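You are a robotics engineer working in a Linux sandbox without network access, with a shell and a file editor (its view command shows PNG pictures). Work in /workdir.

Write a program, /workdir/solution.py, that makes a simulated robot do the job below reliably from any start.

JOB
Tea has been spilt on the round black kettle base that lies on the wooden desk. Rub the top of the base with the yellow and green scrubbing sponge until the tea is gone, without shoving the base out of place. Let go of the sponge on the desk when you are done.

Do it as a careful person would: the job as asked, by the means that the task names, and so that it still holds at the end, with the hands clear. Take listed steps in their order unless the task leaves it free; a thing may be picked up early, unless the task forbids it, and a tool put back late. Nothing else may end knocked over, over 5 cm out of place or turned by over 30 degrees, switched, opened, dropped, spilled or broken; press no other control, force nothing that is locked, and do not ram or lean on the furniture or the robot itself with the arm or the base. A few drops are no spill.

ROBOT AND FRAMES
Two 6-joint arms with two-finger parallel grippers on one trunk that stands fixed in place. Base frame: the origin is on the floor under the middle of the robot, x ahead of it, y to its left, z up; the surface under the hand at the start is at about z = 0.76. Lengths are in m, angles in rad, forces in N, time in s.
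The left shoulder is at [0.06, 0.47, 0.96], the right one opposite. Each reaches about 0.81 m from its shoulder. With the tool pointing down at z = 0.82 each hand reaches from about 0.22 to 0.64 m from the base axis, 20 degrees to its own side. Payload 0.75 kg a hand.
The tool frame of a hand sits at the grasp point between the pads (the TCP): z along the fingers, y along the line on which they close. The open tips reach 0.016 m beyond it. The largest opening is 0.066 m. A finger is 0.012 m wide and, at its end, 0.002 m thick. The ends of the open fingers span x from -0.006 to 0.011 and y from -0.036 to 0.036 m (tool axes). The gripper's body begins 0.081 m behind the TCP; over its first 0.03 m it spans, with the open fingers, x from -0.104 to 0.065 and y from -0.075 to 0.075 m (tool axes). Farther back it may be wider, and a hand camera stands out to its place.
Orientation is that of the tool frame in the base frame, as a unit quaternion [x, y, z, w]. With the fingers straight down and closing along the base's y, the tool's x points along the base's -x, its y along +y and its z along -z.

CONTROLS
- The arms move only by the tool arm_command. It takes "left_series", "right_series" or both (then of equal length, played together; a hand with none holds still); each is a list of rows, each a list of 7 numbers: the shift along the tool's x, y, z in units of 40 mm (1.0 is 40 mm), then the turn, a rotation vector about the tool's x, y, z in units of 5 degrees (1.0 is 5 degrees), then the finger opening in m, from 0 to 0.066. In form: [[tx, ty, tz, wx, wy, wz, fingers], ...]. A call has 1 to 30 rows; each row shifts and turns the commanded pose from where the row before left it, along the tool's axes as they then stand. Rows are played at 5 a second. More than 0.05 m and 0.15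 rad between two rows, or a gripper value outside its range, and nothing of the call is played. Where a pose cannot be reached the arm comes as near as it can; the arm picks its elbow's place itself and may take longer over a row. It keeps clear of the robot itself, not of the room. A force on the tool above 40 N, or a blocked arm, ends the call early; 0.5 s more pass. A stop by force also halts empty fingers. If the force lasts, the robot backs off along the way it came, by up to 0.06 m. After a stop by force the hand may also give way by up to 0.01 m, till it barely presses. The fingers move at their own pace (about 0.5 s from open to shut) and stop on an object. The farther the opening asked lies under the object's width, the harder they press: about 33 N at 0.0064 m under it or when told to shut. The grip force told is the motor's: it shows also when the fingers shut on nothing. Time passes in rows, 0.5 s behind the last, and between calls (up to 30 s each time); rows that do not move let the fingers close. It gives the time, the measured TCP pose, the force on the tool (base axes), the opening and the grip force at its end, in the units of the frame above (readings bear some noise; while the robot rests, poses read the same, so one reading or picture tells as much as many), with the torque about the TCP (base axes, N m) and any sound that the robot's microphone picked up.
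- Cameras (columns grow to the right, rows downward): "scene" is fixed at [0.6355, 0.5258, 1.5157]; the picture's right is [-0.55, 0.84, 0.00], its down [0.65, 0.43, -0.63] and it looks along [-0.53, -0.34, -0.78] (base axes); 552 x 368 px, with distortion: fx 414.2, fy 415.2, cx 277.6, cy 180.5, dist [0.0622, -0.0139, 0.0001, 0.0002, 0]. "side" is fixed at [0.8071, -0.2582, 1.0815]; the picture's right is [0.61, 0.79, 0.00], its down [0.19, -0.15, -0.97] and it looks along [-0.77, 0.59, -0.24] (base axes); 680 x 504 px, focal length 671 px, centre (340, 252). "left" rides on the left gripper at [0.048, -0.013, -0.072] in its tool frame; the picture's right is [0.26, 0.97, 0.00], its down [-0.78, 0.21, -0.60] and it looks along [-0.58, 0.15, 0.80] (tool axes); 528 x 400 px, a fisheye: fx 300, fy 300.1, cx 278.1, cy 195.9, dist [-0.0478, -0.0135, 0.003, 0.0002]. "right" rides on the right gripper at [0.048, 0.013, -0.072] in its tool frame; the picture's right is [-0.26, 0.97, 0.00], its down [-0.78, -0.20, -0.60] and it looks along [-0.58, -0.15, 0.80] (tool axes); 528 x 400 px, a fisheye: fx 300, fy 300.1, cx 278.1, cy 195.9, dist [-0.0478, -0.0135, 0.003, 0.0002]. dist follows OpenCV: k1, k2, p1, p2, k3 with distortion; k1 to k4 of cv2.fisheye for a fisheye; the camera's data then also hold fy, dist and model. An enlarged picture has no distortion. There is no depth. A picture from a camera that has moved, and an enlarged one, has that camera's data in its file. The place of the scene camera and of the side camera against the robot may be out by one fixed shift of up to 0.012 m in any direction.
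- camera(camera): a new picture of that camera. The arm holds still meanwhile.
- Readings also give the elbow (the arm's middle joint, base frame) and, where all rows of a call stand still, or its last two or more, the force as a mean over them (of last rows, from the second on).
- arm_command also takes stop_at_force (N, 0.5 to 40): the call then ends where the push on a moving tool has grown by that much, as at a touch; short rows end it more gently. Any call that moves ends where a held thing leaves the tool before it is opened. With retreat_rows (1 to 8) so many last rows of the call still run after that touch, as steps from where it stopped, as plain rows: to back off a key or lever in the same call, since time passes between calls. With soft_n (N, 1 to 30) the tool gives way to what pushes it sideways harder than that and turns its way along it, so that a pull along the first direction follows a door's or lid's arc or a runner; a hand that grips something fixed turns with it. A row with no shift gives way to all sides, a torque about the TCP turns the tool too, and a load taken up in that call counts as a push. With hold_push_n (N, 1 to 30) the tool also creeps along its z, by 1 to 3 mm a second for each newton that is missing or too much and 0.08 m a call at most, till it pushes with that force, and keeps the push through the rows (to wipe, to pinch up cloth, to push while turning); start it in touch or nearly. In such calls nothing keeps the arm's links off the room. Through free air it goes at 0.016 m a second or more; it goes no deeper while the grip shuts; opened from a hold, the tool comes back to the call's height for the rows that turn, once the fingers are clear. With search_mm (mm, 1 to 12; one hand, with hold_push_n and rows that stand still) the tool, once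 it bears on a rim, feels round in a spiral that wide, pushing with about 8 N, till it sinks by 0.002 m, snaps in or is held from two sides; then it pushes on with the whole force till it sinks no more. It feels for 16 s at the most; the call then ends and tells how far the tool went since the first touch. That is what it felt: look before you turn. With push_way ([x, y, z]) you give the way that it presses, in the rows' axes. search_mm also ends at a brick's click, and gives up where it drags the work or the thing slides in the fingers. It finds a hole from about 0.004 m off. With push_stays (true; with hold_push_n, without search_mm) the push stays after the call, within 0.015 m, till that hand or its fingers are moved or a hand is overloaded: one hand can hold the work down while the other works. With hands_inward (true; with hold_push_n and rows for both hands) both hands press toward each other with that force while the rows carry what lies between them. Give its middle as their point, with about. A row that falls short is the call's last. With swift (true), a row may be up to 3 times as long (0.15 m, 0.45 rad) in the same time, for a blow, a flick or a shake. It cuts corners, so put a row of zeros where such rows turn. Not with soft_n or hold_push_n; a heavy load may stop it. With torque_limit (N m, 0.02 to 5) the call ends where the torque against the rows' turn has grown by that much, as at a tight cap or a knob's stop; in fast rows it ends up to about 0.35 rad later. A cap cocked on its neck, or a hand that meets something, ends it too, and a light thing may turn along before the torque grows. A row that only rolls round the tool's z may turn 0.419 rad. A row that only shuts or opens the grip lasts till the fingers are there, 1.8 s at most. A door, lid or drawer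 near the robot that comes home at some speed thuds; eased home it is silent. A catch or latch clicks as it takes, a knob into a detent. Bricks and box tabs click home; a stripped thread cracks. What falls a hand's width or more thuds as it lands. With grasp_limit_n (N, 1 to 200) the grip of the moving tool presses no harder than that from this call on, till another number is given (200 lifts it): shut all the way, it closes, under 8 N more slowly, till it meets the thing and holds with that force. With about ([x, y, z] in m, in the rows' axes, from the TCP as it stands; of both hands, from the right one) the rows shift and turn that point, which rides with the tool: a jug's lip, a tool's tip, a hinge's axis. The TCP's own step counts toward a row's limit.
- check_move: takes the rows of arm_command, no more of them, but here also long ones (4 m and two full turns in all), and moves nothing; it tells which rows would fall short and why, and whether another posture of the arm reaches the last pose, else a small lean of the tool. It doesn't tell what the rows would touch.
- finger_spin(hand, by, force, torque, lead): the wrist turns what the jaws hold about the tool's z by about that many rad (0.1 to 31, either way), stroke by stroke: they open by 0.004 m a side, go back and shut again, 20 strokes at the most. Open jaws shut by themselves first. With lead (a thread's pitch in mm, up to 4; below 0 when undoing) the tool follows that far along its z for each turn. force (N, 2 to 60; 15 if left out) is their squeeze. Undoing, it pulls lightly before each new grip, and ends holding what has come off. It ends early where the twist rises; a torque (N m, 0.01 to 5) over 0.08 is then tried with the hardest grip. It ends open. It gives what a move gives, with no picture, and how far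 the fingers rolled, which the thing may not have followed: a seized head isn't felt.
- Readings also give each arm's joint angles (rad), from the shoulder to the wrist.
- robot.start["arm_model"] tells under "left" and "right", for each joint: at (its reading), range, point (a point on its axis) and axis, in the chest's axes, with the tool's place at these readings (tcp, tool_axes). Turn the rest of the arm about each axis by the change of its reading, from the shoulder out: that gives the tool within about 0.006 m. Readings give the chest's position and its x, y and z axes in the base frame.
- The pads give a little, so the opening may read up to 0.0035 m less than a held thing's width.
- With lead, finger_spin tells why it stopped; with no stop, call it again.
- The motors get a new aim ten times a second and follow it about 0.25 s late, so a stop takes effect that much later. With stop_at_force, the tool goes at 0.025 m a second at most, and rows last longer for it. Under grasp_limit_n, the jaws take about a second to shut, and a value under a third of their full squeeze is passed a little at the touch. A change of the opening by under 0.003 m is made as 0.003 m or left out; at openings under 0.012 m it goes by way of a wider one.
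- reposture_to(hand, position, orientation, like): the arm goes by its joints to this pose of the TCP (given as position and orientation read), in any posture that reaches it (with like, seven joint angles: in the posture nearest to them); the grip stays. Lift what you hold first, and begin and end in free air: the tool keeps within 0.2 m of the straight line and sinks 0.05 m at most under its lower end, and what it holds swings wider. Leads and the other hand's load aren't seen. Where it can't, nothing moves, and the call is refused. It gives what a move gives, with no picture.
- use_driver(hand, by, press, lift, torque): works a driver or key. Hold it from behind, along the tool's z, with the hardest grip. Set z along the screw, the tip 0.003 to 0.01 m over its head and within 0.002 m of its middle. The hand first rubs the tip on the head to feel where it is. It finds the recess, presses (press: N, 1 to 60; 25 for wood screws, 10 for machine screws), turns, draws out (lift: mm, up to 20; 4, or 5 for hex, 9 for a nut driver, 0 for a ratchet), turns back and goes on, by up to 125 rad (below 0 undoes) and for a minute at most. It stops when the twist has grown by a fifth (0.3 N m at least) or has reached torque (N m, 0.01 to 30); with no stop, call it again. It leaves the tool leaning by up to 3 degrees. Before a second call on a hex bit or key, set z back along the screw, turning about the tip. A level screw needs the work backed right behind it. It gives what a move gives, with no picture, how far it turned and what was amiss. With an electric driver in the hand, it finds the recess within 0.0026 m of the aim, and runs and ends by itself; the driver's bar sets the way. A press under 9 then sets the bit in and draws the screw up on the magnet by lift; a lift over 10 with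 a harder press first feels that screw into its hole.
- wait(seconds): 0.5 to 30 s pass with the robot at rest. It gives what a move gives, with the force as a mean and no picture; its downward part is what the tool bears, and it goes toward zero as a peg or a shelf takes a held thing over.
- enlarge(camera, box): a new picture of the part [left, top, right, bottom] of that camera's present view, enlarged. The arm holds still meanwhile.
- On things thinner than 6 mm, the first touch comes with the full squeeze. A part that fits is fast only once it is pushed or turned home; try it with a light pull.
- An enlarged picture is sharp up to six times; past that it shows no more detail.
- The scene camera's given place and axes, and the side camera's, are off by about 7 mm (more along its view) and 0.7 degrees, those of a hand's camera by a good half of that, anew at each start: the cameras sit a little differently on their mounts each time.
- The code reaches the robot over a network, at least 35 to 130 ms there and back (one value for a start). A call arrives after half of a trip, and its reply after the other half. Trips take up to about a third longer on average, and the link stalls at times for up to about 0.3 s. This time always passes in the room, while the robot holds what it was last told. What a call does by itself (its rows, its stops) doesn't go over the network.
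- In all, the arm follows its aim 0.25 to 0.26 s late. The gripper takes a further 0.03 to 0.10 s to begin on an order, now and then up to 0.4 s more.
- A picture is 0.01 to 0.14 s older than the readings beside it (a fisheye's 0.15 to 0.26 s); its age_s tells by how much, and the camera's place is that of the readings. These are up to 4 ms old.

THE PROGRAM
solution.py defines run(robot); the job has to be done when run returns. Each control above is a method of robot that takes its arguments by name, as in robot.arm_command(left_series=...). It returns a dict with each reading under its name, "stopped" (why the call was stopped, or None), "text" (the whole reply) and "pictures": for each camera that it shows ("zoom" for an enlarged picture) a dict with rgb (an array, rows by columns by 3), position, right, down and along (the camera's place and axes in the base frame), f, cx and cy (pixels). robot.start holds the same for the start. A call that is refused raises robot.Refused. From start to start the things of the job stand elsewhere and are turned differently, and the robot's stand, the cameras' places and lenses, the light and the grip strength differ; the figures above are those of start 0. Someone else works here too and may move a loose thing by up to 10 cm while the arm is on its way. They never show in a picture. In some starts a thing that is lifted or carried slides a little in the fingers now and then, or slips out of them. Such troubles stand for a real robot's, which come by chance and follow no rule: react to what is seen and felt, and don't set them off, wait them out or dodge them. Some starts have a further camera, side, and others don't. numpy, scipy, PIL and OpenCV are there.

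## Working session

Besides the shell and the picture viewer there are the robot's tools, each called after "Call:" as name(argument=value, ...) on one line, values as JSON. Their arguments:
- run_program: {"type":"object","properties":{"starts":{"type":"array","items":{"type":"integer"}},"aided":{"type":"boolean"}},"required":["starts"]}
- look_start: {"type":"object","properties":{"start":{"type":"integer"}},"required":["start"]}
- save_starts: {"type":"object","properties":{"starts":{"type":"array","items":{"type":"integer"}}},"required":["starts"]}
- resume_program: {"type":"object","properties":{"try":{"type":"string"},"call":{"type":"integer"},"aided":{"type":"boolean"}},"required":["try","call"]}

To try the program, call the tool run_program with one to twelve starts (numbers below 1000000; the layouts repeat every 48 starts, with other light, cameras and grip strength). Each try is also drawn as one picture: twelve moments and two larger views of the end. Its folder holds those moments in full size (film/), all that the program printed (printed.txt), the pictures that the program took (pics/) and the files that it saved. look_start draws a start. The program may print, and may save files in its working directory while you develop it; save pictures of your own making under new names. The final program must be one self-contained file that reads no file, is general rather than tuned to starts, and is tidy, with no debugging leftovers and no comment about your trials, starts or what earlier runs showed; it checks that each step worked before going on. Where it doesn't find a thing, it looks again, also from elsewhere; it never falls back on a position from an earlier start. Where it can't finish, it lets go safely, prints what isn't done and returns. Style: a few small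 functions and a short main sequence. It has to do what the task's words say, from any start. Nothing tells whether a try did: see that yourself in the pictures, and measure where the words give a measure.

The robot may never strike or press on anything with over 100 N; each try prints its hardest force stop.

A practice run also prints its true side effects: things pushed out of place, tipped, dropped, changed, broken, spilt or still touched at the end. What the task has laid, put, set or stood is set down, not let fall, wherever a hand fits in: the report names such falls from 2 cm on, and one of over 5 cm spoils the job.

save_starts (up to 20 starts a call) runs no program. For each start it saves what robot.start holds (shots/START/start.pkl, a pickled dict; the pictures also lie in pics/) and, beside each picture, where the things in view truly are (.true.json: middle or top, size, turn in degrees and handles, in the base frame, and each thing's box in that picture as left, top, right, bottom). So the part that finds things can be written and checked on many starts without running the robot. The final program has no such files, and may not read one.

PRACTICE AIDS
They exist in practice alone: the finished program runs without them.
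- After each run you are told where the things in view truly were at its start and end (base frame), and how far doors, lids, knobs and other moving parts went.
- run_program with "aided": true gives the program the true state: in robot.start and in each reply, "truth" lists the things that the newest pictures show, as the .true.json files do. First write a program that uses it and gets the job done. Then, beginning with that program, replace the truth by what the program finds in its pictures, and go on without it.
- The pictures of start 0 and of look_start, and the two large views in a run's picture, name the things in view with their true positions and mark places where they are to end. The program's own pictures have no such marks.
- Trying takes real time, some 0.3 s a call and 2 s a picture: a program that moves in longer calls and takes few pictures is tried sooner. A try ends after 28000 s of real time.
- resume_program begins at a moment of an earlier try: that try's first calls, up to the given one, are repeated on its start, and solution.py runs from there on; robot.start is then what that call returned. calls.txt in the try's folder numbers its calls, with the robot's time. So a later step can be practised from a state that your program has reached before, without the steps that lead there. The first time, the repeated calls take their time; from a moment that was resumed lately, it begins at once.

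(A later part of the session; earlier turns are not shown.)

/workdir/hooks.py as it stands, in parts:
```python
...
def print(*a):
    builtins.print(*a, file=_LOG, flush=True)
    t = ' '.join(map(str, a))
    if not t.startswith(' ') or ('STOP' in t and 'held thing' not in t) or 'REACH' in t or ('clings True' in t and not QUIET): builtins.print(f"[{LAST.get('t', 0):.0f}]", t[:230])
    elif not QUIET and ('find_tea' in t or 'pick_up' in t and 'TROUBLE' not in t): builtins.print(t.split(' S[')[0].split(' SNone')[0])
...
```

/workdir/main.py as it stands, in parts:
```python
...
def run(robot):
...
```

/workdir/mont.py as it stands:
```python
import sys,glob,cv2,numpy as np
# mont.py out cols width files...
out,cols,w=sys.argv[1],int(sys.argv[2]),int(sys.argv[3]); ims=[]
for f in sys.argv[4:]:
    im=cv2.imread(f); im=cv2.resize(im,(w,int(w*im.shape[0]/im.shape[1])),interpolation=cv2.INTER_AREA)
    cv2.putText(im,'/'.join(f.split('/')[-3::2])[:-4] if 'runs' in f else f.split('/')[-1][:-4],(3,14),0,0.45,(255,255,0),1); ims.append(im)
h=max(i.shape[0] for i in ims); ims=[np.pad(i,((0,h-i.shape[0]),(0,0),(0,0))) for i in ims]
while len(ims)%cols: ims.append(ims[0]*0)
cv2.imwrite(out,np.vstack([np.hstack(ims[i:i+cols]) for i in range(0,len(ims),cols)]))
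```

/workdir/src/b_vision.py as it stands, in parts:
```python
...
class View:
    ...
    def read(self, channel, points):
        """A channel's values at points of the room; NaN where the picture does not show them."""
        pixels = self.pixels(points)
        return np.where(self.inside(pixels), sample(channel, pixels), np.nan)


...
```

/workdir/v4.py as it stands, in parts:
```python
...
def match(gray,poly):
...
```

```bash
cd /workdir; grep -h " ENT" runs/032_start*/log.txt > my/ent.txt; wc -l < my/ent.txt; grep BACK my/ent.txt | cut -c6-; python3 - <<'E'
import re,glob,subprocess,numpy as np
np.set_printoptions(precision=1,suppress=True,linewidth=200)
G={}
for l in open('my/ent.txt'):
    m=re.match(r' ENT (\S+) p(\S+) T(\S+) m(\S+) x(\S+) y(\S+) z(\S+) w(\S+) r(\S+) q(\S+) ok',l)
    if m: G.setdefault(m[1],[]).append([float(x) for x in m.groups()[2:]])
for k,a in G.items(): a=np.array(a); print(k,len(a),'T m x y z w r q',a.mean(0),a.std(0),a.min(0),a.max(0))
def pics(d):
    calls=[l.split() for l in open(d+'/calls.txt')]; cams=[(int(c[0]),float(c[1])) for c in calls if len(c)>3 and c[3]=='camera']
    files=[f for f in sorted(glob.glob(d+'/pics/*.png')) if '/000_' not in f and 'zoom' not in f]
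    return [(n,t,f) for (n,t),f in zip(cams,files)]
out=[]
for d in sorted(glob.glob('runs/032_start*')):
    L=open(d+'/log.txt').read().split('\n'); P=pics(d); t=0
    for l in L:
        m=re.match(r' t(\d+) pick_up (\w+) (\[.*?\])',l)
        if m: t=int(m[1]); g=m[2]+m[3]
        if l.startswith(' REL') and len(l)>22:
            p=[x for x in P if x[1]>t+1][0]; print(d[5:],g,l,p[0],p[1]); out.append(p[2])
subprocess.run(['python3','mont.py','my/a.png','4','460']+out[:12])
E
```

```text
96
r+1 p0.0 T3 m8 x28 y-1 z-6 w4.8 r4.6 q-1.5 BACK
l-1 p0.0 T0 m3 x30 y-8 z2 w-2.9 r0.2 q-0.3 BACK
r-1 14 T m x y z w r q [ 0.   9.  26.6  0.1 -7.   0.8 -0.1 -0.1] [0.  1.7 2.2 0.7 1.5 1.4 0.5 0.5] [  0.    6.   21.   -1.  -10.   -1.8  -1.2  -1. ] [ 0.  12.  31.   1.  -5.   3.1  0.7  0.8]
r+1 32 T m x y z w r q [ 0.   6.  29.1  1.2 -6.9  1.3  0.3  0. ] [0.  1.7 1.6 1.  2.  1.3 0.4 0.8] [  0.    3.   26.    0.  -10.   -1.8  -0.6  -2.5] [ 0.  10.  33.   3.  -3.   2.9  1.2  0.9]
l-1 19 T m x y z w r q [ 0.1  7.7 28.5 -1.4 -2.4  2.2 -0.  -0.8] [0.2 2.4 1.3 0.7 1.8 1.2 0.7 0.3] [ 0.   5.  27.  -2.  -5.   0.4 -1.1 -1.2] [ 1.  13.  32.  -0.   1.   4.6  1.1 -0.1]
l+1 29 T m x y z w r q [ 0.   9.2 25.4  0.3 -3.7  1.7  0.1 -0.5] [0.  1.9 1.9 0.5 1.7 1.3 0.5 0.6] [ 0.   6.  20.   0.  -7.  -1.6 -0.8 -2.4] [ 0.  13.  29.   1.   0.   4.   1.2  0.3]
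032_start28 right[29, 23, 0]  REL 1:4S6S7L3L4Y6Y6P5P6 76 99.4
032_start28 left[25, 23, 300]  REL 1:7L8L8Y5Y5P8P8S10S9 392 542.5
032_start32 right[24, 22, 0]  REL 2:8S9S10L8L9Y8Y8P8P8 209 276.3
032_start32 right[29, 21, 0]  REL 2:8Y8Y8P8P7S8S8L8L8 469 620.1
032_start32 left[27, 23, 0]  REL 1:7P6P6S6S8L8L9Y8Y8 561 750.4
032_start32 right[28, 22, 0]  REL 2:7S8S9L8L8Y8Y9P8P8 618 832.6
032_start34 right[27, 20, 0]  REL 2:7P9P8S9S9L8L8Y8Y8 295 409.4
032_start34 right[26, 22, 0]  REL 1:7S8S8L8L8Y8Y8P8P8 474 667.8
032_start34 right[25, 23, 0]  REL 1:7L7L7Y7Y7P7P7S7S7 589 834.6
032_start35 left[28, 26, 0]  REL 2:8S11S12L9L9Y10Y9P7P7 397 536.7
032_start35 right[28, 22, 0]  REL 1:8L7L7Y9Y7P5P5S5S5 482 659.3
032_start36 left[26, 21, 0]  REL 2:8P9P9S9S10L12L12Y9Y10 92 114.0
032_start36 right[26, 22, 0]  REL 0:7S7S8L8L8Y7Y7P7P8 318 432.0
032_start36 right[29, 23, 0]  REL 2:7L8L8Y8Y9P8P9S9S9 465 633.1
032_start36 left[26, 21, 0]  REL 2:5P5P5S6S6L8L8Y5Y6 687 973.9
032_start37 right[26, 22, 0]  REL 0:13P13P13S13S13L14L13Y14Y14 39 49.2
032_start37 left[24, 26, 0]  REL 0:3S3S3L4L4Y4Y4P5P5 148 215.4
```

View /workdir/my/a.png

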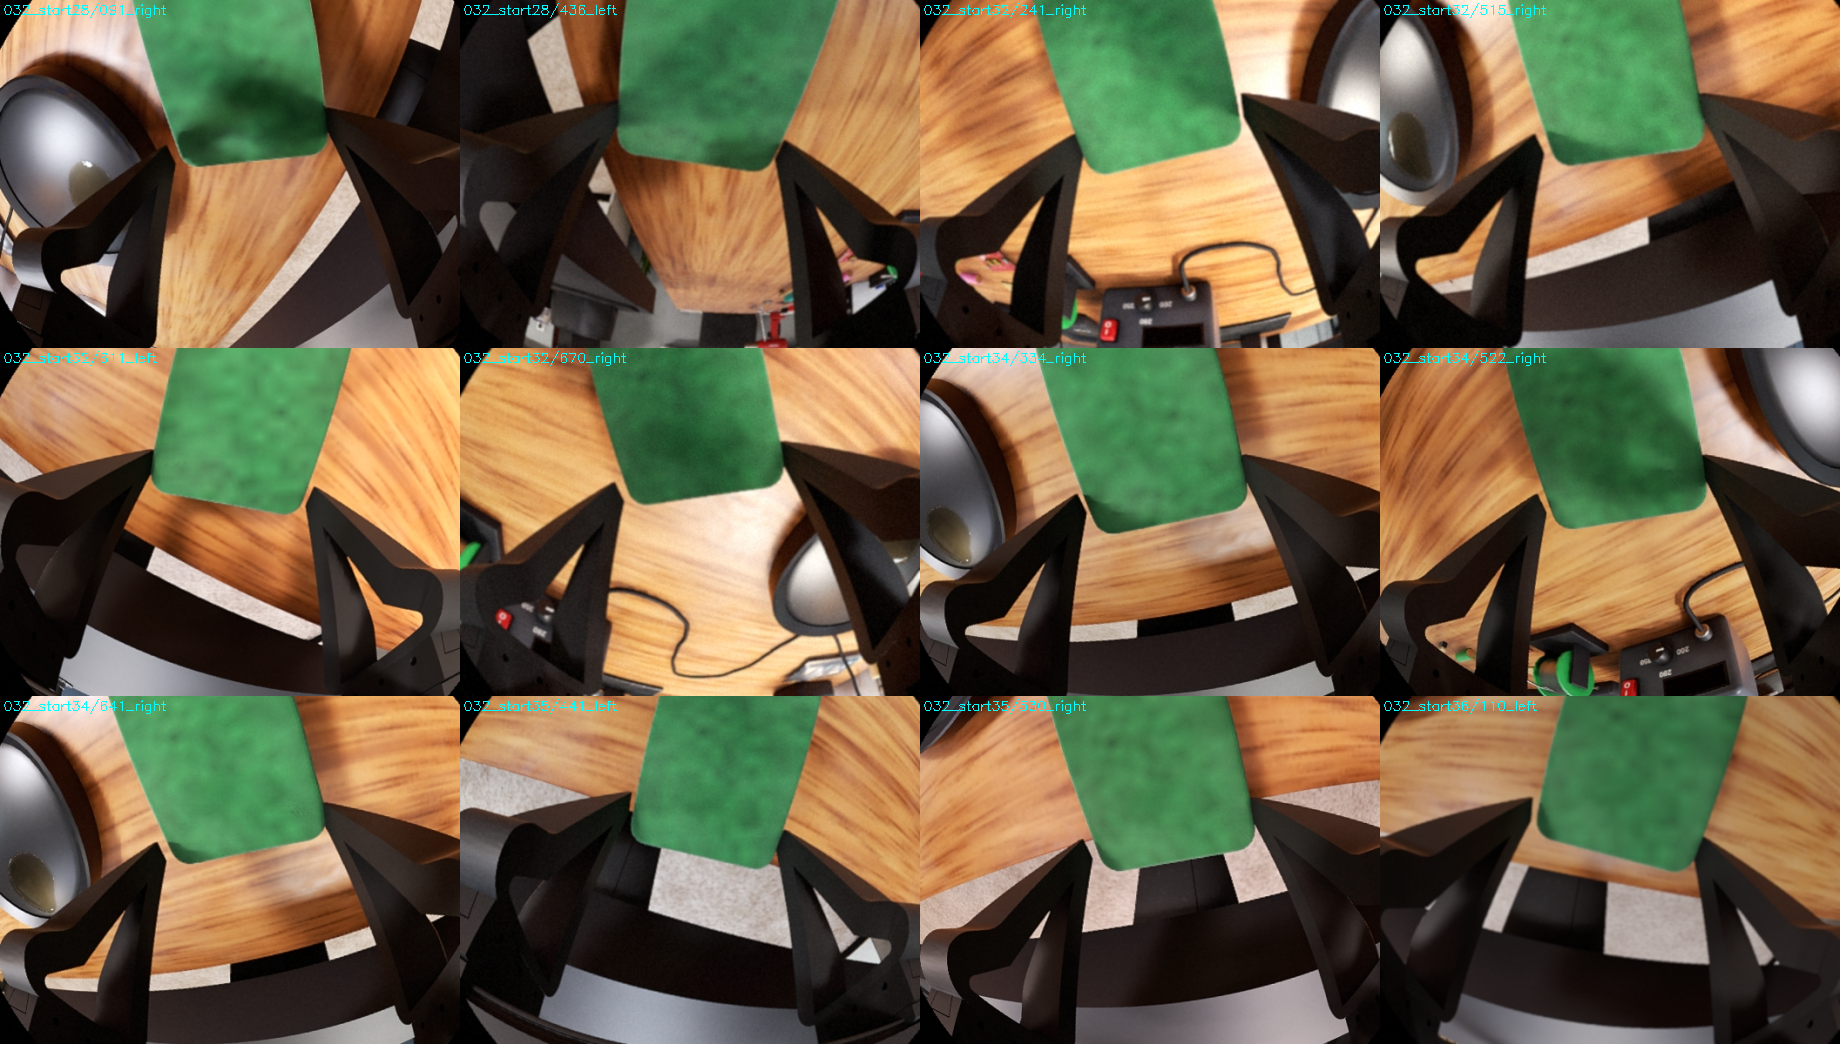

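```bash
cd /workdir && cat build.sh && cat src/a_head.py src/d_hand.py
```

```text
#!/bin/bash
# build.sh [extra files appended to solution.py]
cd /workdir; cat src/[a-e]_*.py > main.py; cat main.py "$@" > solution.py
"""Rub the spilt tea off the kettle base with the sponge, then leave the sponge on the desk."""
from collections import namedtuple

import cv2
import numpy as np
from scipy.ndimage import map_coordinates
from scipy.optimize import least_squares
from scipy.spatial.transform import Rotation

UP = np.array([0.0, 0.0, 1.0])
DESK_Z = 0.76
SPONGE = np.array([0.093, 0.063, 0.030])     # length and width of the green face, and its height
SPONGE_CORNER = 0.007
BASE_RADIUS, BASE_HEIGHT = 0.0895, 0.023
DISH_RADIUS, RIM_HEIGHT = 0.0755, 0.006      # the flat top of the base lies inside a low rim

OPEN = 0.066
TIP = np.array([0.004, 0.0, 0.016])          # midway between the fingertips, tool axes
# Outlines of the two open fingertips as the left hand's camera sees them, in the plane of the tips.
TIP_OUTLINES = np.array([[[0.0049, -0.0449], [0.009, -0.0325], [-0.0003, -0.032], [-0.0092, -0.0351]],
                         [[0.0052, 0.0504], [0.009, 0.0339], [-0.0008, 0.0338], [-0.0112, 0.0396]]])
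JOINTS = [0, 1, 3, 4, 5, 6]                  # the six readings that belong to moving joints
PLAY = np.array([0.003, 0.020, 0.010, 0.004, 0.005, 0.003])   # how far each joint trails its command

WRIST, REACH, TWIST = 0.2, 0.597, 2.7        # wrist behind the TCP, its greatest reach, the hand's greatest twist
PITCHES = (0.0, 0.15, 0.3, 0.45, 0.6)        # pitching the fingers outwards adds to the reach
STAND = np.array([0.215, 0.66])              # low fingertips stay out of this box round the robot's own stand
TRAVEL_Z = 0.93                              # an empty hand travels at least this high

# The sponge is held near one end. Its free end then yields like a brush and cannot drag the light base along.
SQUEEZE = 0.046                              # opening that holds the sponge
EDGE = np.array([0.044, 0.0, 0.032])         # the lower edge of the free end, from the middle of the top face
ROLL = 0.21                                  # the hand rolls this far to bring one finger down first
YIELD = 10.0                                 # rad that the hand turns with the sponge for each m that it pushes it
CARRY = 0.05                                 # the sponge is carried this high over the desk
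SLIDE = 0.04                                 # the open fingers slide this far to come off its end
PRESS = 0.010                                # its edge is aimed this far under the surface that it rubs
ROUNDS = 8

CELL = 0.005                                 # maps of the desk are drawn on this grid
GRID = np.stack(np.meshgrid(np.arange(-0.5, 0.9, CELL), np.arange(-1.1, 1.1, CELL), indexing="ij"), -1)


# What a near picture tells: the middle of a thing's top, and how the hand truly leans from its reading.
Sponge = namedtuple("Sponge", "middle yaw lean")
Base = namedtuple("Base", "middle lean")
# Where the sponge first lay, and a map of the bare wood.
Desk = namedtuple("Desk", "home bare")
# Where the fingertips sit on the sponge: along it from its middle, under its top, and the fingers' pitch.
Grip = namedtuple("Grip", "along depth pitch", defaults=(0.026, 0.021, 0.0))


class Trouble(Exception):
    """A step did not work."""


# ---------------------------------------------------------------- geometry

def turn(vector):
    return Rotation.from_rotvec(vector).as_matrix()


def turn_vector(matrix):
    return Rotation.from_matrix(matrix).as_rotvec()


def heading(angle):
    return np.array([np.cos(angle), np.sin(angle), 0.0])


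def bearing(vector):
    return np.arctan2(vector[..., 1], vector[..., 0])


def nearest(angle, to, period=2 * np.pi):
    return to + (angle - to + period / 2) % period - period / 2


def apart(first, second):
    return np.linalg.norm(first[..., :2] - second[..., :2], axis=-1)


def at_height(points, z):
    return np.concatenate([points[..., :2], np.full(points.shape[:-1] + (1,), z)], -1)


def fingers_down(yaw, pitch=0.0):
    """Tool axes with the hand camera looking towards yaw and the fingers pitched that way from straight down."""
    return np.column_stack([-heading(yaw), heading(yaw + np.pi / 2), -UP]) @ turn([0, -pitch, 0])


def level(lean):
    """The turn from the hand's axes as read to its true axes."""
    return turn([*lean, 0.0])


def line(start, end, step, angle=0.09):
    """Evenly spaced poses from start (left out) to end."""
    shift, twist = end[0] - start[0], turn_vector(start[1].T @ end[1])
    count = int(np.ceil(max(np.linalg.norm(shift) / step, np.linalg.norm(twist) / angle, 1)))
    return [(start[0] + shift * k / count, start[1] @ turn(twist * k / count)) for k in range(1, count + 1)]


# ---------------------------------------------------------------- arms

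class Hand:
    """One arm, moved by poses of its TCP in the base frame."""

    def __init__(self, robot, side):
        self.robot, self.side, self.fingers = robot, side, OPEN
        start, model = robot.start, robot.start["arm_model"][side]
        chest, chest_axes = np.array(start["chest position"]), np.array(start["chest axes"])
        self.rest, self.limits = np.array(model["at"])[JOINTS], np.array(model["range"])[JOINTS]
        self.pivots = chest + np.array(model["point"])[JOINTS] @ chest_axes
        self.hinges = np.array(model["axis"])[JOINTS] @ chest_axes
        self.hinges /= np.linalg.norm(self.hinges, axis=1)[:, None]
        self.rest_tcp = chest + np.array(model["tcp"]) @ chest_axes
        self.rest_axes = Rotation.from_matrix((np.array(model["tool_axes"]) @ chest_axes).T).as_matrix()
        self.shoulder = self.pivots[1]
        self.lag, self.shift = np.zeros(6), np.zeros(3)
        self.held = Grip(), np.zeros(2)      # the latest grip, and the hand's lean as it took the sponge
        self.read(start)
        view = View(start["pictures"][side])
        self.mount = (view.position - self.position) @ self.axes
        self.brightest = view.brightness

    def read(self, reply):
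        self.joints = np.array(reply[self.side + "_joint angles"])[JOINTS]
        self.position = np.array(reply[self.side + "_position"])
        self.axes = Rotation.from_quat(reply[self.side + "_orientation"]).as_matrix()
        self.opening, self.squeeze = reply[self.side + "_opening"], reply[self.side + "_finger_force"]

    def forward(self, joints):
        """The TCP's position and axes at these joint angles, and the Jacobian."""
        axes, origin, hinges, pivots = np.eye(3), np.zeros(3), [], []
        for hinge, pivot, step in zip(self.hinges, self.pivots, turn(self.hinges * (joints - self.rest)[:, None])):
            hinges.append(axes @ hinge)
            pivots.append(axes @ pivot + origin)
            origin, axes = origin + axes @ (pivot - step @ pivot), axes @ step
        tcp = axes @ self.rest_tcp + origin
        return tcp, axes @ self.rest_axes, np.hstack([np.cross(hinges, tcp - pivots), hinges]).T

    def inverse(self, position, axes, joints):
        for _ in range(30):
            tcp, now, jacobian = self.forward(joints)
            error = np.r_[position - tcp, turn_vector(axes @ now.T)]
            if np.abs(error).max() < 2e-5:
                break
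            step = np.linalg.solve(jacobian.T @ jacobian + 1e-5 * np.eye(6), jacobian.T @ error)
            joints = np.clip(joints + step * min(1, 0.3 / np.abs(step).max()), *self.limits.T)
        return joints

    def outward(self, point):
        """The yaw in which the arm points when it reaches for a point."""
        return bearing(point - self.shoulder)

    def yaw(self, position, axes):
        """The yaw of a pose, counted the way round that the wrist can turn."""
        return nearest(bearing(axes[:, 1]) - np.pi / 2, self.outward(position))

    def reaches(self, position, axes, spare=0.01):
        wrist = position - WRIST * axes[:, 2]
        return (np.linalg.norm(wrist - self.shoulder) < REACH - spare and apart(wrist, self.shoulder) > 0.16 + spare
                and abs(self.yaw(position, axes) - self.outward(position)) < TWIST - 10 * spare)

    def holds(self):
        """Whether the sponge is between the shut fingers; where the light squeeze leaves a doubt, a picture tells."""
        if self.fingers == OPEN or self.squeeze > 2.5:
            return self.fingers < OPEN
        grip, _ = self.held
        flanks = [[behind, across, -grip.depth] for behind in (0.02, 0.027, 0.034) for across in (-0.022, 0.022)]
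        return self.green_share(TIP + flanks @ turn([0, -grip.pitch, 0])) > 0.75

    def play(self, rows):
        reply = self.robot.arm_command(**{self.side + "_series": rows})
        self.read(reply)
        if reply["stopped"]:
            self.lag = np.zeros(6)
        return reply["stopped"]

    def follow(self, poses):
        """Go through poses, one a row, leading each joint by its play."""
        poses, stops = list(poses), 0
        while poses:
            before, joints, lag, rows, count = self.joints, self.joints, self.lag, [], 0
            aim = self.forward(joints + lag)[:2]
            while count < len(poses) and len(rows) < 26:
                wanted = self.inverse(*poses[count], joints)
                joints, lag, count = wanted, np.clip(lag + 8 * (wanted - joints), -PLAY, PLAY), count + 1
                for to in line(aim, self.forward(joints + lag)[:2], 0.045, 0.14):
                    shift, twist = (to[0] - aim[0]) @ aim[1], turn_vector(aim[1].T @ to[1])
                    rows.append([*(shift / 0.04).tolist(), *(np.degrees(twist) / 5).tolist(), self.fingers])
                    aim = to
            stopped = self.play(rows)
            if self.fingers < OPEN and not self.holds():
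                raise Trouble("the sponge slipped out of the fingers")
            if not stopped:
                dragged = (self.joints - before) * np.sign(lag) > 0.004
                self.lag = np.where(dragged, np.sign(lag) * PLAY, np.clip(joints + lag - self.joints, -PLAY, PLAY))
            elif "held thing" in stopped and stops < 8:     # a soft thing that shifts in the fingers stops the arm too
                count, stops = np.argmin([np.linalg.norm(pose[0] - self.position) + 0.1 * np.linalg.norm(
                    pose[1] - self.axes) for pose in poses[:count]]), stops + 1
            else:
                raise Trouble(f"the {self.side} arm stopped: {stopped}")
            poses = poses[count:]

    def move(self, position, axes=None, step=0.03, about=np.zeros(3)):
        """Go to a pose so that the point about (tool axes) keeps to a straight line."""
        axes = self.axes if axes is None else axes
        swing = self.yaw(position, axes) - self.yaw(self.position, self.axes)
        tilt = turn_vector(self.axes.T @ turn(-UP * swing) @ axes)
        start, end = self.position + self.axes @ about, position + axes @ about
        count = int(np.ceil(max(np.linalg.norm(end - start) / step, np.hypot(swing, np.linalg.norm(tilt)) / 0.11, 1)))
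        shares = np.arange(1, count + 1) / count
        turns = [turn(UP * swing * share) @ self.axes @ turn(tilt * share) for share in shares]
        self.follow((start + (end - start) * share - now @ about, now) for share, now in zip(shares, turns))

    def travel(self, position, axes):
        """Take the empty hand to a pose, over the top of whatever stands on the desk."""
        if apart(position, self.position) > 0.06:
            if self.position[2] < TRAVEL_Z - 0.02:
                self.move(self.raised(self.position, self.axes))
            if position[2] < TRAVEL_Z - 0.02:
                self.move(self.raised(position, axes), axes, step=0.04)
        self.move(position, axes, step=0.04 if position[2] > TRAVEL_Z - 0.02 else 0.02)

    def raised(self, position, axes):
        """The place above a pose at travelling height, drawn in towards the shoulder as far as the reach demands."""
        above = at_height(position, TRAVEL_Z)
        beyond = np.linalg.norm(above - WRIST * axes[:, 2] - self.shoulder) - REACH + 0.01
        return above - heading(self.outward(above)) * max(1.2 * beyond, 0)

    def park(self):
        place = at_height(self.shoulder + [0.22, -0.05 * np.sign(self.shoulder[1]), 0], 1.05)
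        if np.linalg.norm(place - self.position) > 0.04:
            self.travel(place, fingers_down(0.0))

    def set_fingers(self, opening):
        self.fingers = opening
        for _ in range(3):
            if not self.play([[0] * 6 + [opening]] * 4):
                break

    def look(self):
        """A picture at rest. Those with the fingertips in free air also tell how the camera sits on its mount."""
        self.read(self.robot.wait(seconds=0.5))
        view = View(self.robot.camera(camera=self.side)["pictures"][self.side])
        view.pivot = self.position
        if self.fingers == OPEN and self.position[2] > DESK_Z + 0.09:
            self.brightest = np.maximum(self.brightest, view.brightness)
            self.shift = camera_shift(self.side, view, self.axes, self.brightest)
        view.position = view.position + self.axes @ self.shift
        return view

    def green_share(self, points):
        """The share of these points (tool axes) at which a new picture shows the sponge's green."""
        view = self.look()
        return np.mean(view.read(view.greenness, self.position + points @ self.axes.T) > 0.09)

    def unhidden(self, view, pixels):
        """Which pixels of this hand's latest view lie clear of its open fingers."""
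        rays, camera = view.rays(pixels.astype(float)) @ self.axes, self.mount + self.shift
        crossing = camera + rays * (TIP[2] - camera[2]) / np.maximum(rays[..., 2:], 0.01)
        return view.inside(pixels, 3) & ((np.abs(crossing[..., 1]) < 0.0305) | (crossing[..., 0] > 0.0115))
```

```bash
cd /workdir && cat src/e_job.py
```

```text
# ---------------------------------------------------------------- looking for things

def fixed_views(robot):
    names = [name for name in robot.start["pictures"] if name not in ("left", "right")]
    return [View(robot.camera(camera=name)["pictures"][name]) for name in names]


def search(robot, hands, spot, name):
    """Look for a thing from where the cameras are, then with the arms out of the way, then all round each arm."""
    found = spot(fixed_views(robot) + [hand.look() for hand in hands])
    if found is not None:
        return found
    for hand in hands:
        hand.park()
    views = fixed_views(robot)
    for hand in hands:
        for angle in np.sign(hand.shoulder[1]) * np.array([-0.9, 0.0, 0.9, 1.8]):
            hand.travel(at_height(hand.shoulder + 0.3 * heading(angle), 1.05), fingers_down(angle))
            views.append(hand.look())
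            found = spot(views)
            if found is not None:
                return found
        hand.park()
    raise Trouble(f"the {name} is nowhere to be seen")


def make_room(hands, working):
    for hand in hands:
        if hand is not working:
            hand.park()


def look_over_base(hand, base, height, swing):
    """Bring the base into the gap between the fingers and measure it: (view, base), the base None if it isn't there."""
    sight = np.array([-0.41, -hand.mount[1] / (TIP[2] - hand.mount[2]), 1.0])
    for pitch in PITCHES:
        axes = fingers_down(hand.outward(base.middle) + swing, pitch)
        position = base.middle - axes @ (hand.mount + sight * height / -(axes @ sight)[2])
        if hand.reaches(position, axes):
            break
    hand.travel(position, axes)
    view = hand.look()
    return view, fit_base(view, base, 0.13)


def find_base(robot, hands):
    """The hand that is nearer to the base, and the base as it sees it."""
    wrong = []
    for _ in range(3):
        middle = search(robot, hands, lambda views: spot_base(views, wrong), "kettle base")
        hand = min(hands, key=lambda one: apart(one.shoulder, middle))
        make_room(hands, hand)
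        _, base = look_over_base(hand, Base(middle, np.zeros(2)), 0.26, 0.0)
        if base is not None:
            return hand, base
        wrong.append(middle)
    raise Trouble("nothing that looks like the kettle base proves to be it")


def find_tea(hand, base):
    """The base measured anew and the tea on it, as points from its middle. Glare moves between the two looks."""
    steps = np.arange(-DISH_RADIUS, DISH_RADIUS, 0.001)
    dish = at_height(np.stack(np.meshgrid(steps, steps), -1), -RIM_HEIGHT)
    inside, stains = apart(dish, np.zeros(2)) < DISH_RADIUS - 0.002, []
    for height, swing in ((0.25, -0.5), (0.23, 0.5)):
        view, base = look_over_base(hand, base, height, swing)
        if base is None:
            raise Trouble("the kettle base is no longer where it was")
        pixels = view.pixels(view.pivot + (base.middle + dish - view.pivot) @ level(base.lean))
        shown = inside & hand.unhidden(view, pixels) & (sample(view.greenness, pixels) < 0.15)
        yellow = np.where(shown, sample(view.yellowness, pixels), np.nan)
        stains.append(cv2.GaussianBlur(np.nan_to_num(yellow - np.nanmedian(yellow)), (0, 0), 1.0))
    drops = np.min([stain - cv2.GaussianBlur(stain, (0, 0), 6) for stain in stains], axis=0) > 0.06
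    puddles = cv2.blur(np.max(stains, axis=0), (5, 5)) > 0.15
    return base, dish[drops | puddles]


def map_desk(robot, hand, base, sponge):
    """Look over the desk between the sponge and the base, from its near edge on."""
    between = (base.middle + sponge.middle) / 2
    axes = fingers_down(bearing(between))
    hand.travel(hand.raised(between - 0.14 * heading(bearing(between)), axes), axes)
    views = [View(picture) for picture in robot.start["pictures"].values()] + fixed_views(robot) + [hand.look()]
    return Desk(sponge.middle, bare_desk(views))


def measure_sponge(hand, guess):
    """The sponge as a near picture shows it; None unless it lies flat near the guess."""
    view = hand.look()
    for outline in sorted(green_outlines(view), key=len, reverse=True)[:3]:
        outline = outline[hand.unhidden(view, outline)][::3]
        if len(outline) > 30 and apart(view.on_plane(view.rays(outline.mean(0)), guess.middle[2]), guess.middle) < 0.15:
            sponge, misfit = fit_sponge(view, outline)
            if misfit < 2.0 and sponge.middle[2] < DESK_Z + 2 * SPONGE[2] and np.linalg.norm(sponge.lean) < 0.15:
                return sponge._replace(yaw=nearest(sponge.yaw, guess.yaw, np.pi))
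    return None


# ---------------------------------------------------------------- handling the sponge

def grasp_pose(sponge, grip, side=1, roll=0.0, push=0.0):
    """The hand's pose on a lying sponge; it may be rolled so that one finger is low, and that finger pushed inwards."""
    ahead, across = heading(sponge.yaw), heading(sponge.yaw + np.pi / 2) * side
    axes = turn(ahead * roll * side) @ fingers_down(sponge.yaw, grip.pitch)
    low_tip = sponge.middle + ahead * grip.along + across * (push - OPEN / 2) - UP * grip.depth
    return low_tip - axes @ (TIP - [0, side * OPEN / 2, 0]), level(sponge.lean).T @ axes


def cramped(points, margin=0.0):
    return np.any(np.all(np.abs(points[..., :2]) < STAND + margin, axis=-1))


def can_grasp(hand, sponge, grip, spare):
    stations = (grip._replace(along=0.0, depth=-0.014), grip._replace(along=grip.along + SLIDE, depth=-0.01))
    return all(hand.reaches(position, axes, spare)
               and not cramped(position + np.outer([-0.036, 0.036], axes[:, 1]), spare / 2)
               for position, axes in (grasp_pose(sponge, station) for station in stations))


def plan_grasp(hand, sponge, pitches, spare):
    """The sponge with the yaw from which this hand can take it, and the grip; None if it is out of reach."""
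    facing = nearest(sponge.yaw, hand.outward(sponge.middle), np.pi)
    plans = ((sponge._replace(yaw=facing + flip), Grip(pitch=pitch)) for pitch in pitches for flip in (0.0, np.pi))
    return next((plan for plan in plans if can_grasp(hand, *plan, spare)), None)


def takes_easily(hand, sponge):
    return plan_grasp(hand, sponge._replace(lean=np.zeros(2)), PITCHES[:2], 0.023) is not None


def draw_out(hand, sponge, base):
    """Draw the sponge away from the robot's stand with both fingertips on its top; gives where it lies then."""
    ways = [0.06 * heading(bearing(sponge.middle) + swing) for swing in (0.0, 0.5, -0.5, 1.0, -1.0)]
    way = max(ways, key=lambda one: min(apart(sponge.middle + one, base.middle), BASE_RADIUS + 0.06))
    across = sponge._replace(yaw=nearest(sponge.yaw + np.pi / 2, hand.outward(sponge.middle), np.pi))
    position, axes = grasp_pose(across, Grip(along=0.0, depth=0.006))
    hand.move(position + UP * 0.04, axes)
    for shift in (0, way, way + UP * 0.04):
        hand.move(position + shift, axes, step=0.006)
    return sponge._replace(middle=sponge.middle + way)


def first_in_reach(hand, poses):
    return next((pose for pose in poses if hand.reaches(*pose)), poses[-1])


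def push_over(hand, edge, way):
    """Push a sponge that stands on its side over onto its yellow face."""
    yaw = nearest(way, hand.outward(edge), np.pi)
    pitches = [pitch * np.sign(np.cos(yaw - hand.outward(edge))) for pitch in PITCHES]
    position, axes = first_in_reach(hand, [(edge - fingers_down(yaw, pitch) @ TIP, fingers_down(yaw, pitch))
                                           for pitch in pitches])
    for forward, rise in ((-0.035, 0.03), (-0.035, -0.016), (0.0, -0.016), (0.04, -0.006), (0.04, 0.03)):
        hand.move(position + heading(way) * forward + UP * rise, axes, step=0.008)


def inspect(hand, sponge):
    """Measure the sponge from above. Should it stand on its side, lay it flat first."""
    for _ in range(3):
        facing = sponge._replace(yaw=hand.outward(sponge.middle))
        hand.travel(*first_in_reach(hand, [grasp_pose(facing, Grip(-0.01, -0.085, pitch)) for pitch in PITCHES]))
        measured = measure_sponge(hand, sponge)
        if measured:
            return measured
        upright = spot_upright(hand.look(), sponge.middle)
        if upright:
            push_over(hand, *upright)
            sponge = sponge._replace(middle=at_height(upright[0] + 0.06 * heading(upright[1]), sponge.middle[2]))
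    raise Trouble("the sponge does not lie where it did")


def approach(hand, sponge, base):
    """Plan a grasp, and come down over the sponge, measuring it on the way: (sponge, grip, side of the low finger)."""
    sponge = inspect(hand, sponge)
    if cramped(sponge.middle, 0.07) and not plan_grasp(hand, sponge, PITCHES, 0.01):
        sponge = inspect(hand, draw_out(hand, sponge, base))
    plan = plan_grasp(hand, sponge, PITCHES, 0.01) or plan_grasp(hand, sponge, PITCHES, 0.0)
    if plan is None:
        raise Trouble(f"the sponge lies out of the {hand.side} hand's reach")
    sponge, grip = plan
    side = 1 if np.sin(hand.outward(sponge.middle) - sponge.yaw) > 0 else -1
    hand.move(*grasp_pose(sponge, grip._replace(along=0.0, depth=-0.05)))
    for _ in range(4):
        hover = grasp_pose(sponge, grip._replace(along=0.0, depth=-0.014), side, ROLL, -0.005)
        hand.move(*hover, step=0.02)
        before, sponge = sponge, measure_sponge(hand, sponge)
        if sponge is None or not can_grasp(hand, sponge, grip, -0.006):
            raise Trouble("the sponge has been moved")
        if apart(before.middle, sponge.middle) < 0.003 and np.linalg.norm(hand.position - hover[0]) < 0.005:
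            break
    return sponge, grip, side


def slip_over(hand, sponge, grip, side, leeway):
    """The sponge fills the open hand exactly: one finger goes down first and pushes it into line for the other.

    Gives the sponge between the fingertips. If it tilts, a finger is on its edge: the hand backs off and gives None.
    """
    def go(*stations):
        poses = [(hand.position, hand.axes)]
        for roll, push, depth, step in stations:
            position, axes = grasp_pose(sponge, grip._replace(depth=depth), side, roll, push)
            poses += line(poses[-1], (position, turn(UP * side * YIELD * max(push, 0)) @ axes), step, 0.04)
        hand.follow(poses[1:])

    go((ROLL, -0.006, -0.012, 0.008), (ROLL, -0.006, 0.007, 0.005), (ROLL, 0.007, 0.007, 0.003), (0, 0.014, 0.007, 0.02))
    now = measure_sponge(hand, sponge)
    if now and abs((now.lean - sponge.lean) @ heading(now.yaw)[:2]) < leeway and abs(seat(hand, now)[0][1]) < 0.005:
        return now
    go((ROLL, 0.01, 0.006, 0.02), (ROLL, -0.002, 0.002, 0.004), (ROLL, -0.004, -0.03, 0.008))
    return None


def seat(hand, sponge):
    """Where the fingertips are from the middle of the sponge's top, in its axes, and how far it is turned from them."""
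    axes = level(sponge.lean) @ hand.axes
    tip = (hand.position + axes @ TIP - sponge.middle) @ turn(UP * sponge.yaw)
    return tip, nearest(sponge.yaw - hand.yaw(hand.position, axes), 0.0)


def line_up(hand, sponge, depth):
    """Turn the open fingers till they lie square to the sponge, which else wedges in them, and lower them to a depth."""
    for _ in range(3):
        tip, twist = seat(hand, sponge)
        if abs(twist) < 0.04 and tip[2] + depth < 0.003:
            break
        axes = turn(UP * 0.8 * twist) @ hand.axes
        hand.move(hand.position + (hand.axes - axes) @ TIP - UP * max(tip[2] + depth - 0.001, 0), axes, step=0.003)
        sponge = measure_sponge(hand, sponge)
        if sponge is None:
            break
    return sponge


def pick_up(hand, sponge, base):
    """Take the sponge by one end and lift it."""
    for leeway in (0.035, 0.04, 0.05, 0.06):
        sponge, grip, side = approach(hand, sponge, base)
        between = slip_over(hand, sponge, grip, side, leeway)
        seated = between and line_up(hand, between, grip.depth)
        if seated:
            along, _, height = seat(hand, seated)[0]
            hand.held = grip._replace(along=along, depth=-height), seated.lean
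            hand.set_fingers(SQUEEZE)
            hand.move(hand.position + UP * CARRY, step=0.01)
            return
        if between:
            let_go(hand)
    raise Trouble("the fingers did not get round the sponge")


def carry(hand, position, axes):
    """Move the held sponge, turning it about its middle."""
    grip, _ = hand.held
    hand.move(position, axes, step=0.02, about=TIP + turn([0, grip.pitch, 0]) @ [grip.along, 0, 0])


def clings(hand):
    """Whether the sponge still shows between the raised fingertips, and not as lying flat below them."""
    gap = np.stack(np.meshgrid(np.linspace(-0.006, 0.01, 10), np.linspace(-0.031, 0.031, 40)), -1)
    if hand.green_share(at_height(gap, TIP[2])) < 0.01:
        return False
    below = measure_sponge(hand, Sponge(hand.position, 0.0, np.zeros(2)))
    return below is None or np.linalg.norm(below.lean - hand.held[1]) > 0.09


def let_go(hand):
    """Open and slide up off the sponge's end, wriggling lest it wedge. If it comes along, take it back and repeat."""
    for attempt in range(5):
        hand.set_fingers(OPEN)
        position, axes = hand.position, hand.axes
        way = heading(hand.yaw(position, axes)) * SLIDE + UP * 0.035
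        wriggle = [turn(UP * 0.07 * np.sin(k * np.pi / 2)) @ axes for k in range(17)]
        hand.follow((position + (axes - now) @ TIP + way * k / 16, now) for k, now in enumerate(wriggle))
        if not clings(hand):
            return
        hand.move(position, axes, step=0.006)
        hand.set_fingers(SQUEEZE)
    raise Trouble("the sponge clings to the fingers")


def free_place(desk, base, hand, taker):
    """Where and how this hand can lay the sponge on bare desk for a taker, near the line from its home to the base."""
    (grip, lean), (home, bare) = hand.held, desk
    way = (base.middle - home)[:2]
    aside = apart(GRID, home[:2] + np.clip((GRID - home[:2]) @ way / (way @ way + 1e-9), 0, 1)[..., None] * way)
    gap = apart(GRID, base.middle) - BASE_RADIUS
    stretch = np.maximum(apart(GRID, hand.shoulder), apart(GRID, taker.shoulder)) - REACH
    cost = aside + 0.2 * apart(GRID, home) - 0.1 * bare + np.maximum(stretch + 0.07, 0) + np.maximum(0.085 - gap, 0)
    free = (gap > 0.055) & ((aside < 0.035) | (bare > 0.4))
    usable, now = free & (stretch < 0.0), hand.yaw(hand.position, hand.axes)
    for cell in GRID[usable][np.argsort(cost[usable])][:2000]:
        for swing in sorted(np.arange(-12, 12) * np.pi / 12, key=abs):
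            sponge = Sponge(at_height(cell, DESK_Z + SPONGE[2]), now + swing, lean)
            spine = cell + np.outer([-0.015, 0.015, 0.015 + SLIDE], heading(sponge.yaw)[:2])
            if (sample(free, (spine - GRID[0, 0])[:, ::-1] / CELL).all()
                    and can_grasp(hand, sponge, grip, 0.01) and takes_easily(taker, sponge)):
                return sponge
    raise Trouble("there is no free place for the sponge")


def put_down(hand, place):
    position, axes = grasp_pose(place, hand.held[0])
    carry(hand, position + UP * CARRY, axes)
    hand.move(position + UP * 0.002, axes, step=0.008)
    let_go(hand)


def fetch_sponge(hands, wiper, desk, base, sponge):
    """Get the sponge into the wiping hand; where that cannot reach it, the other hand first brings it over."""
    helper = next(hand for hand in hands if hand is not wiper)
    farther = apart(helper.shoulder, sponge.middle) - apart(wiper.shoulder, sponge.middle)
    if not takes_easily(wiper, sponge) and farther < 0.04:
        make_room(hands, helper)
        pick_up(helper, sponge, base)
        sponge = free_place(desk, base, helper, wiper)
        put_down(helper, sponge)
    make_room(hands, wiper)
    pick_up(wiper, sponge._replace(lean=np.zeros(2)), base)


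# ---------------------------------------------------------------- rubbing

def rub_pose(hand, base, yaw, tilt, out, height):
    """The pose with the sponge's free edge that far out from the base's middle and that high over its top."""
    grip, _ = hand.held
    edge = base.middle - heading(yaw) * out + UP * (height - RIM_HEIGHT)
    tip = edge + fingers_down(yaw, tilt) @ ([-grip.along, 0, grip.depth] - EDGE)
    axes = fingers_down(yaw, tilt + grip.pitch)
    return tip - axes @ TIP, level(base.lean).T @ axes


def plan_strokes(hand, base, tea):
    """(yaw, tilt) of overlapping strokes from the base's middle to its rim, over the tea or else all round."""
    strokes = {}
    for yaw in hand.outward(base.middle) + np.linspace(-2.6, 2.6, 61):
        for tilt in (0.6, 0.45, 0.27):
            if all(hand.reaches(*rub_pose(hand, base, yaw, tilt, out, 0.015)) for out in (0.0, DISH_RADIUS)):
                strokes[yaw] = tilt
    chosen = []
    if not len(tea):
        tea = np.array([heading(angle) for angle in np.linspace(0, 2 * np.pi, 24)]) * 0.04

    def covered(yaw, half_width):
        return (tea @ heading(yaw) < 0.005) & (np.abs(tea @ heading(yaw + np.pi / 2)) < half_width)

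    while strokes and len(chosen) < 10:
        best = max(strokes, key=lambda yaw: covered(yaw, 0.016).sum())
        if not covered(best, 0.016).any():
            break
        chosen.append((best, strokes[best]))
        tea = tea[~covered(best, 0.019)]
    return sorted(chosen)


def rub(hand, base, tea, press):
    """Rub out to the rim and back along each stroke, measuring the base before each and easing off if it gives."""
    strokes = plan_strokes(hand, base, tea)
    if not strokes:
        raise Trouble("the tea is out of reach")
    for number, (yaw, tilt) in enumerate(strokes):
        for _ in range(3):
            carry(hand, *rub_pose(hand, base, yaw, tilt, 0.02, 0.02))
            before, base = base, fit_base(hand.look(), base, 0.13)
            if base is None:
                raise Trouble("the kettle base is no longer where it was")
            if apart(before.middle, base.middle) < 0.012:
                break
        if number and apart(before.middle, base.middle) > 0.008:
            press -= 0.003
        outs = np.linspace(0.0, DISH_RADIUS - 0.007, 14)
        hand.follow([rub_pose(hand, base, yaw, tilt, 0.0, height) for height in np.linspace(0.014, 0.004 - press, 5)]
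                    + [rub_pose(hand, base, yaw, tilt, out, 0.004 - press) for out in outs])
        hand.follow([rub_pose(hand, base, yaw, tilt, out, -press) for out in outs[::-1]]
                    + [rub_pose(hand, base, yaw, tilt, 0.0, height) for height in (0.0, 0.015, 0.03)])
    return base


# ---------------------------------------------------------------- the job

def clear_hands(hands, desk, base):
    """After a mishap: lay the sponge down if it is still held, and get the fingers free of it."""
    for hand in hands:
        for _ in range(3):
            try:
                if hand.holds():
                    hand.move(at_height(hand.position, max(hand.position[2], DESK_Z + 0.075)), step=0.01)
                    put_down(hand, free_place(desk, base, hand, hand))
                elif hand.fingers < OPEN or hand.position[2] < DESK_Z + 0.05:
                    let_go(hand)
                hand.park()
                break
            except (Trouble, hand.robot.Refused) as trouble:
                print(f"While clearing the {hand.side} hand: {trouble}.")


def run(robot):
    hands = [Hand(robot, "left"), Hand(robot, "right")]
    desk, base, rubs, undone = None, None, 0, "the tea is not wiped up"
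    for round_ in range(ROUNDS + 1):
        try:
            wiper, base = find_base(robot, hands)
            base, tea = find_tea(wiper, base)
            clean = rubs and len(tea) <= (0 if rubs < 3 else 30)
            undone = "the sponge is not seen to lie on the desk" if clean else "the tea is not wiped up"
            sponge = search(robot, hands, spot_sponge, "sponge")
            if clean and apart(sponge.middle, base.middle) > BASE_RADIUS + 0.03:
                wiper.park()
                print("The tea is gone and the sponge lies on the desk.")
                return
            if round_ < ROUNDS:
                desk = desk or map_desk(robot, wiper, base, sponge)
                fetch_sponge(hands, wiper, desk, base, sponge)
                if not clean:
                    base, rubs = rub(wiper, base, tea, PRESS + 0.002 * min(rubs, 2)), rubs + 1
                put_down(wiper, free_place(desk, base, wiper, wiper))
        except (Trouble, robot.Refused) as trouble:
            print(f"Beginning again: {trouble}.")
            clear_hands(hands, desk, base)
    clear_hands(hands, desk, base)
    print(f"Not done: {undone}.")
```

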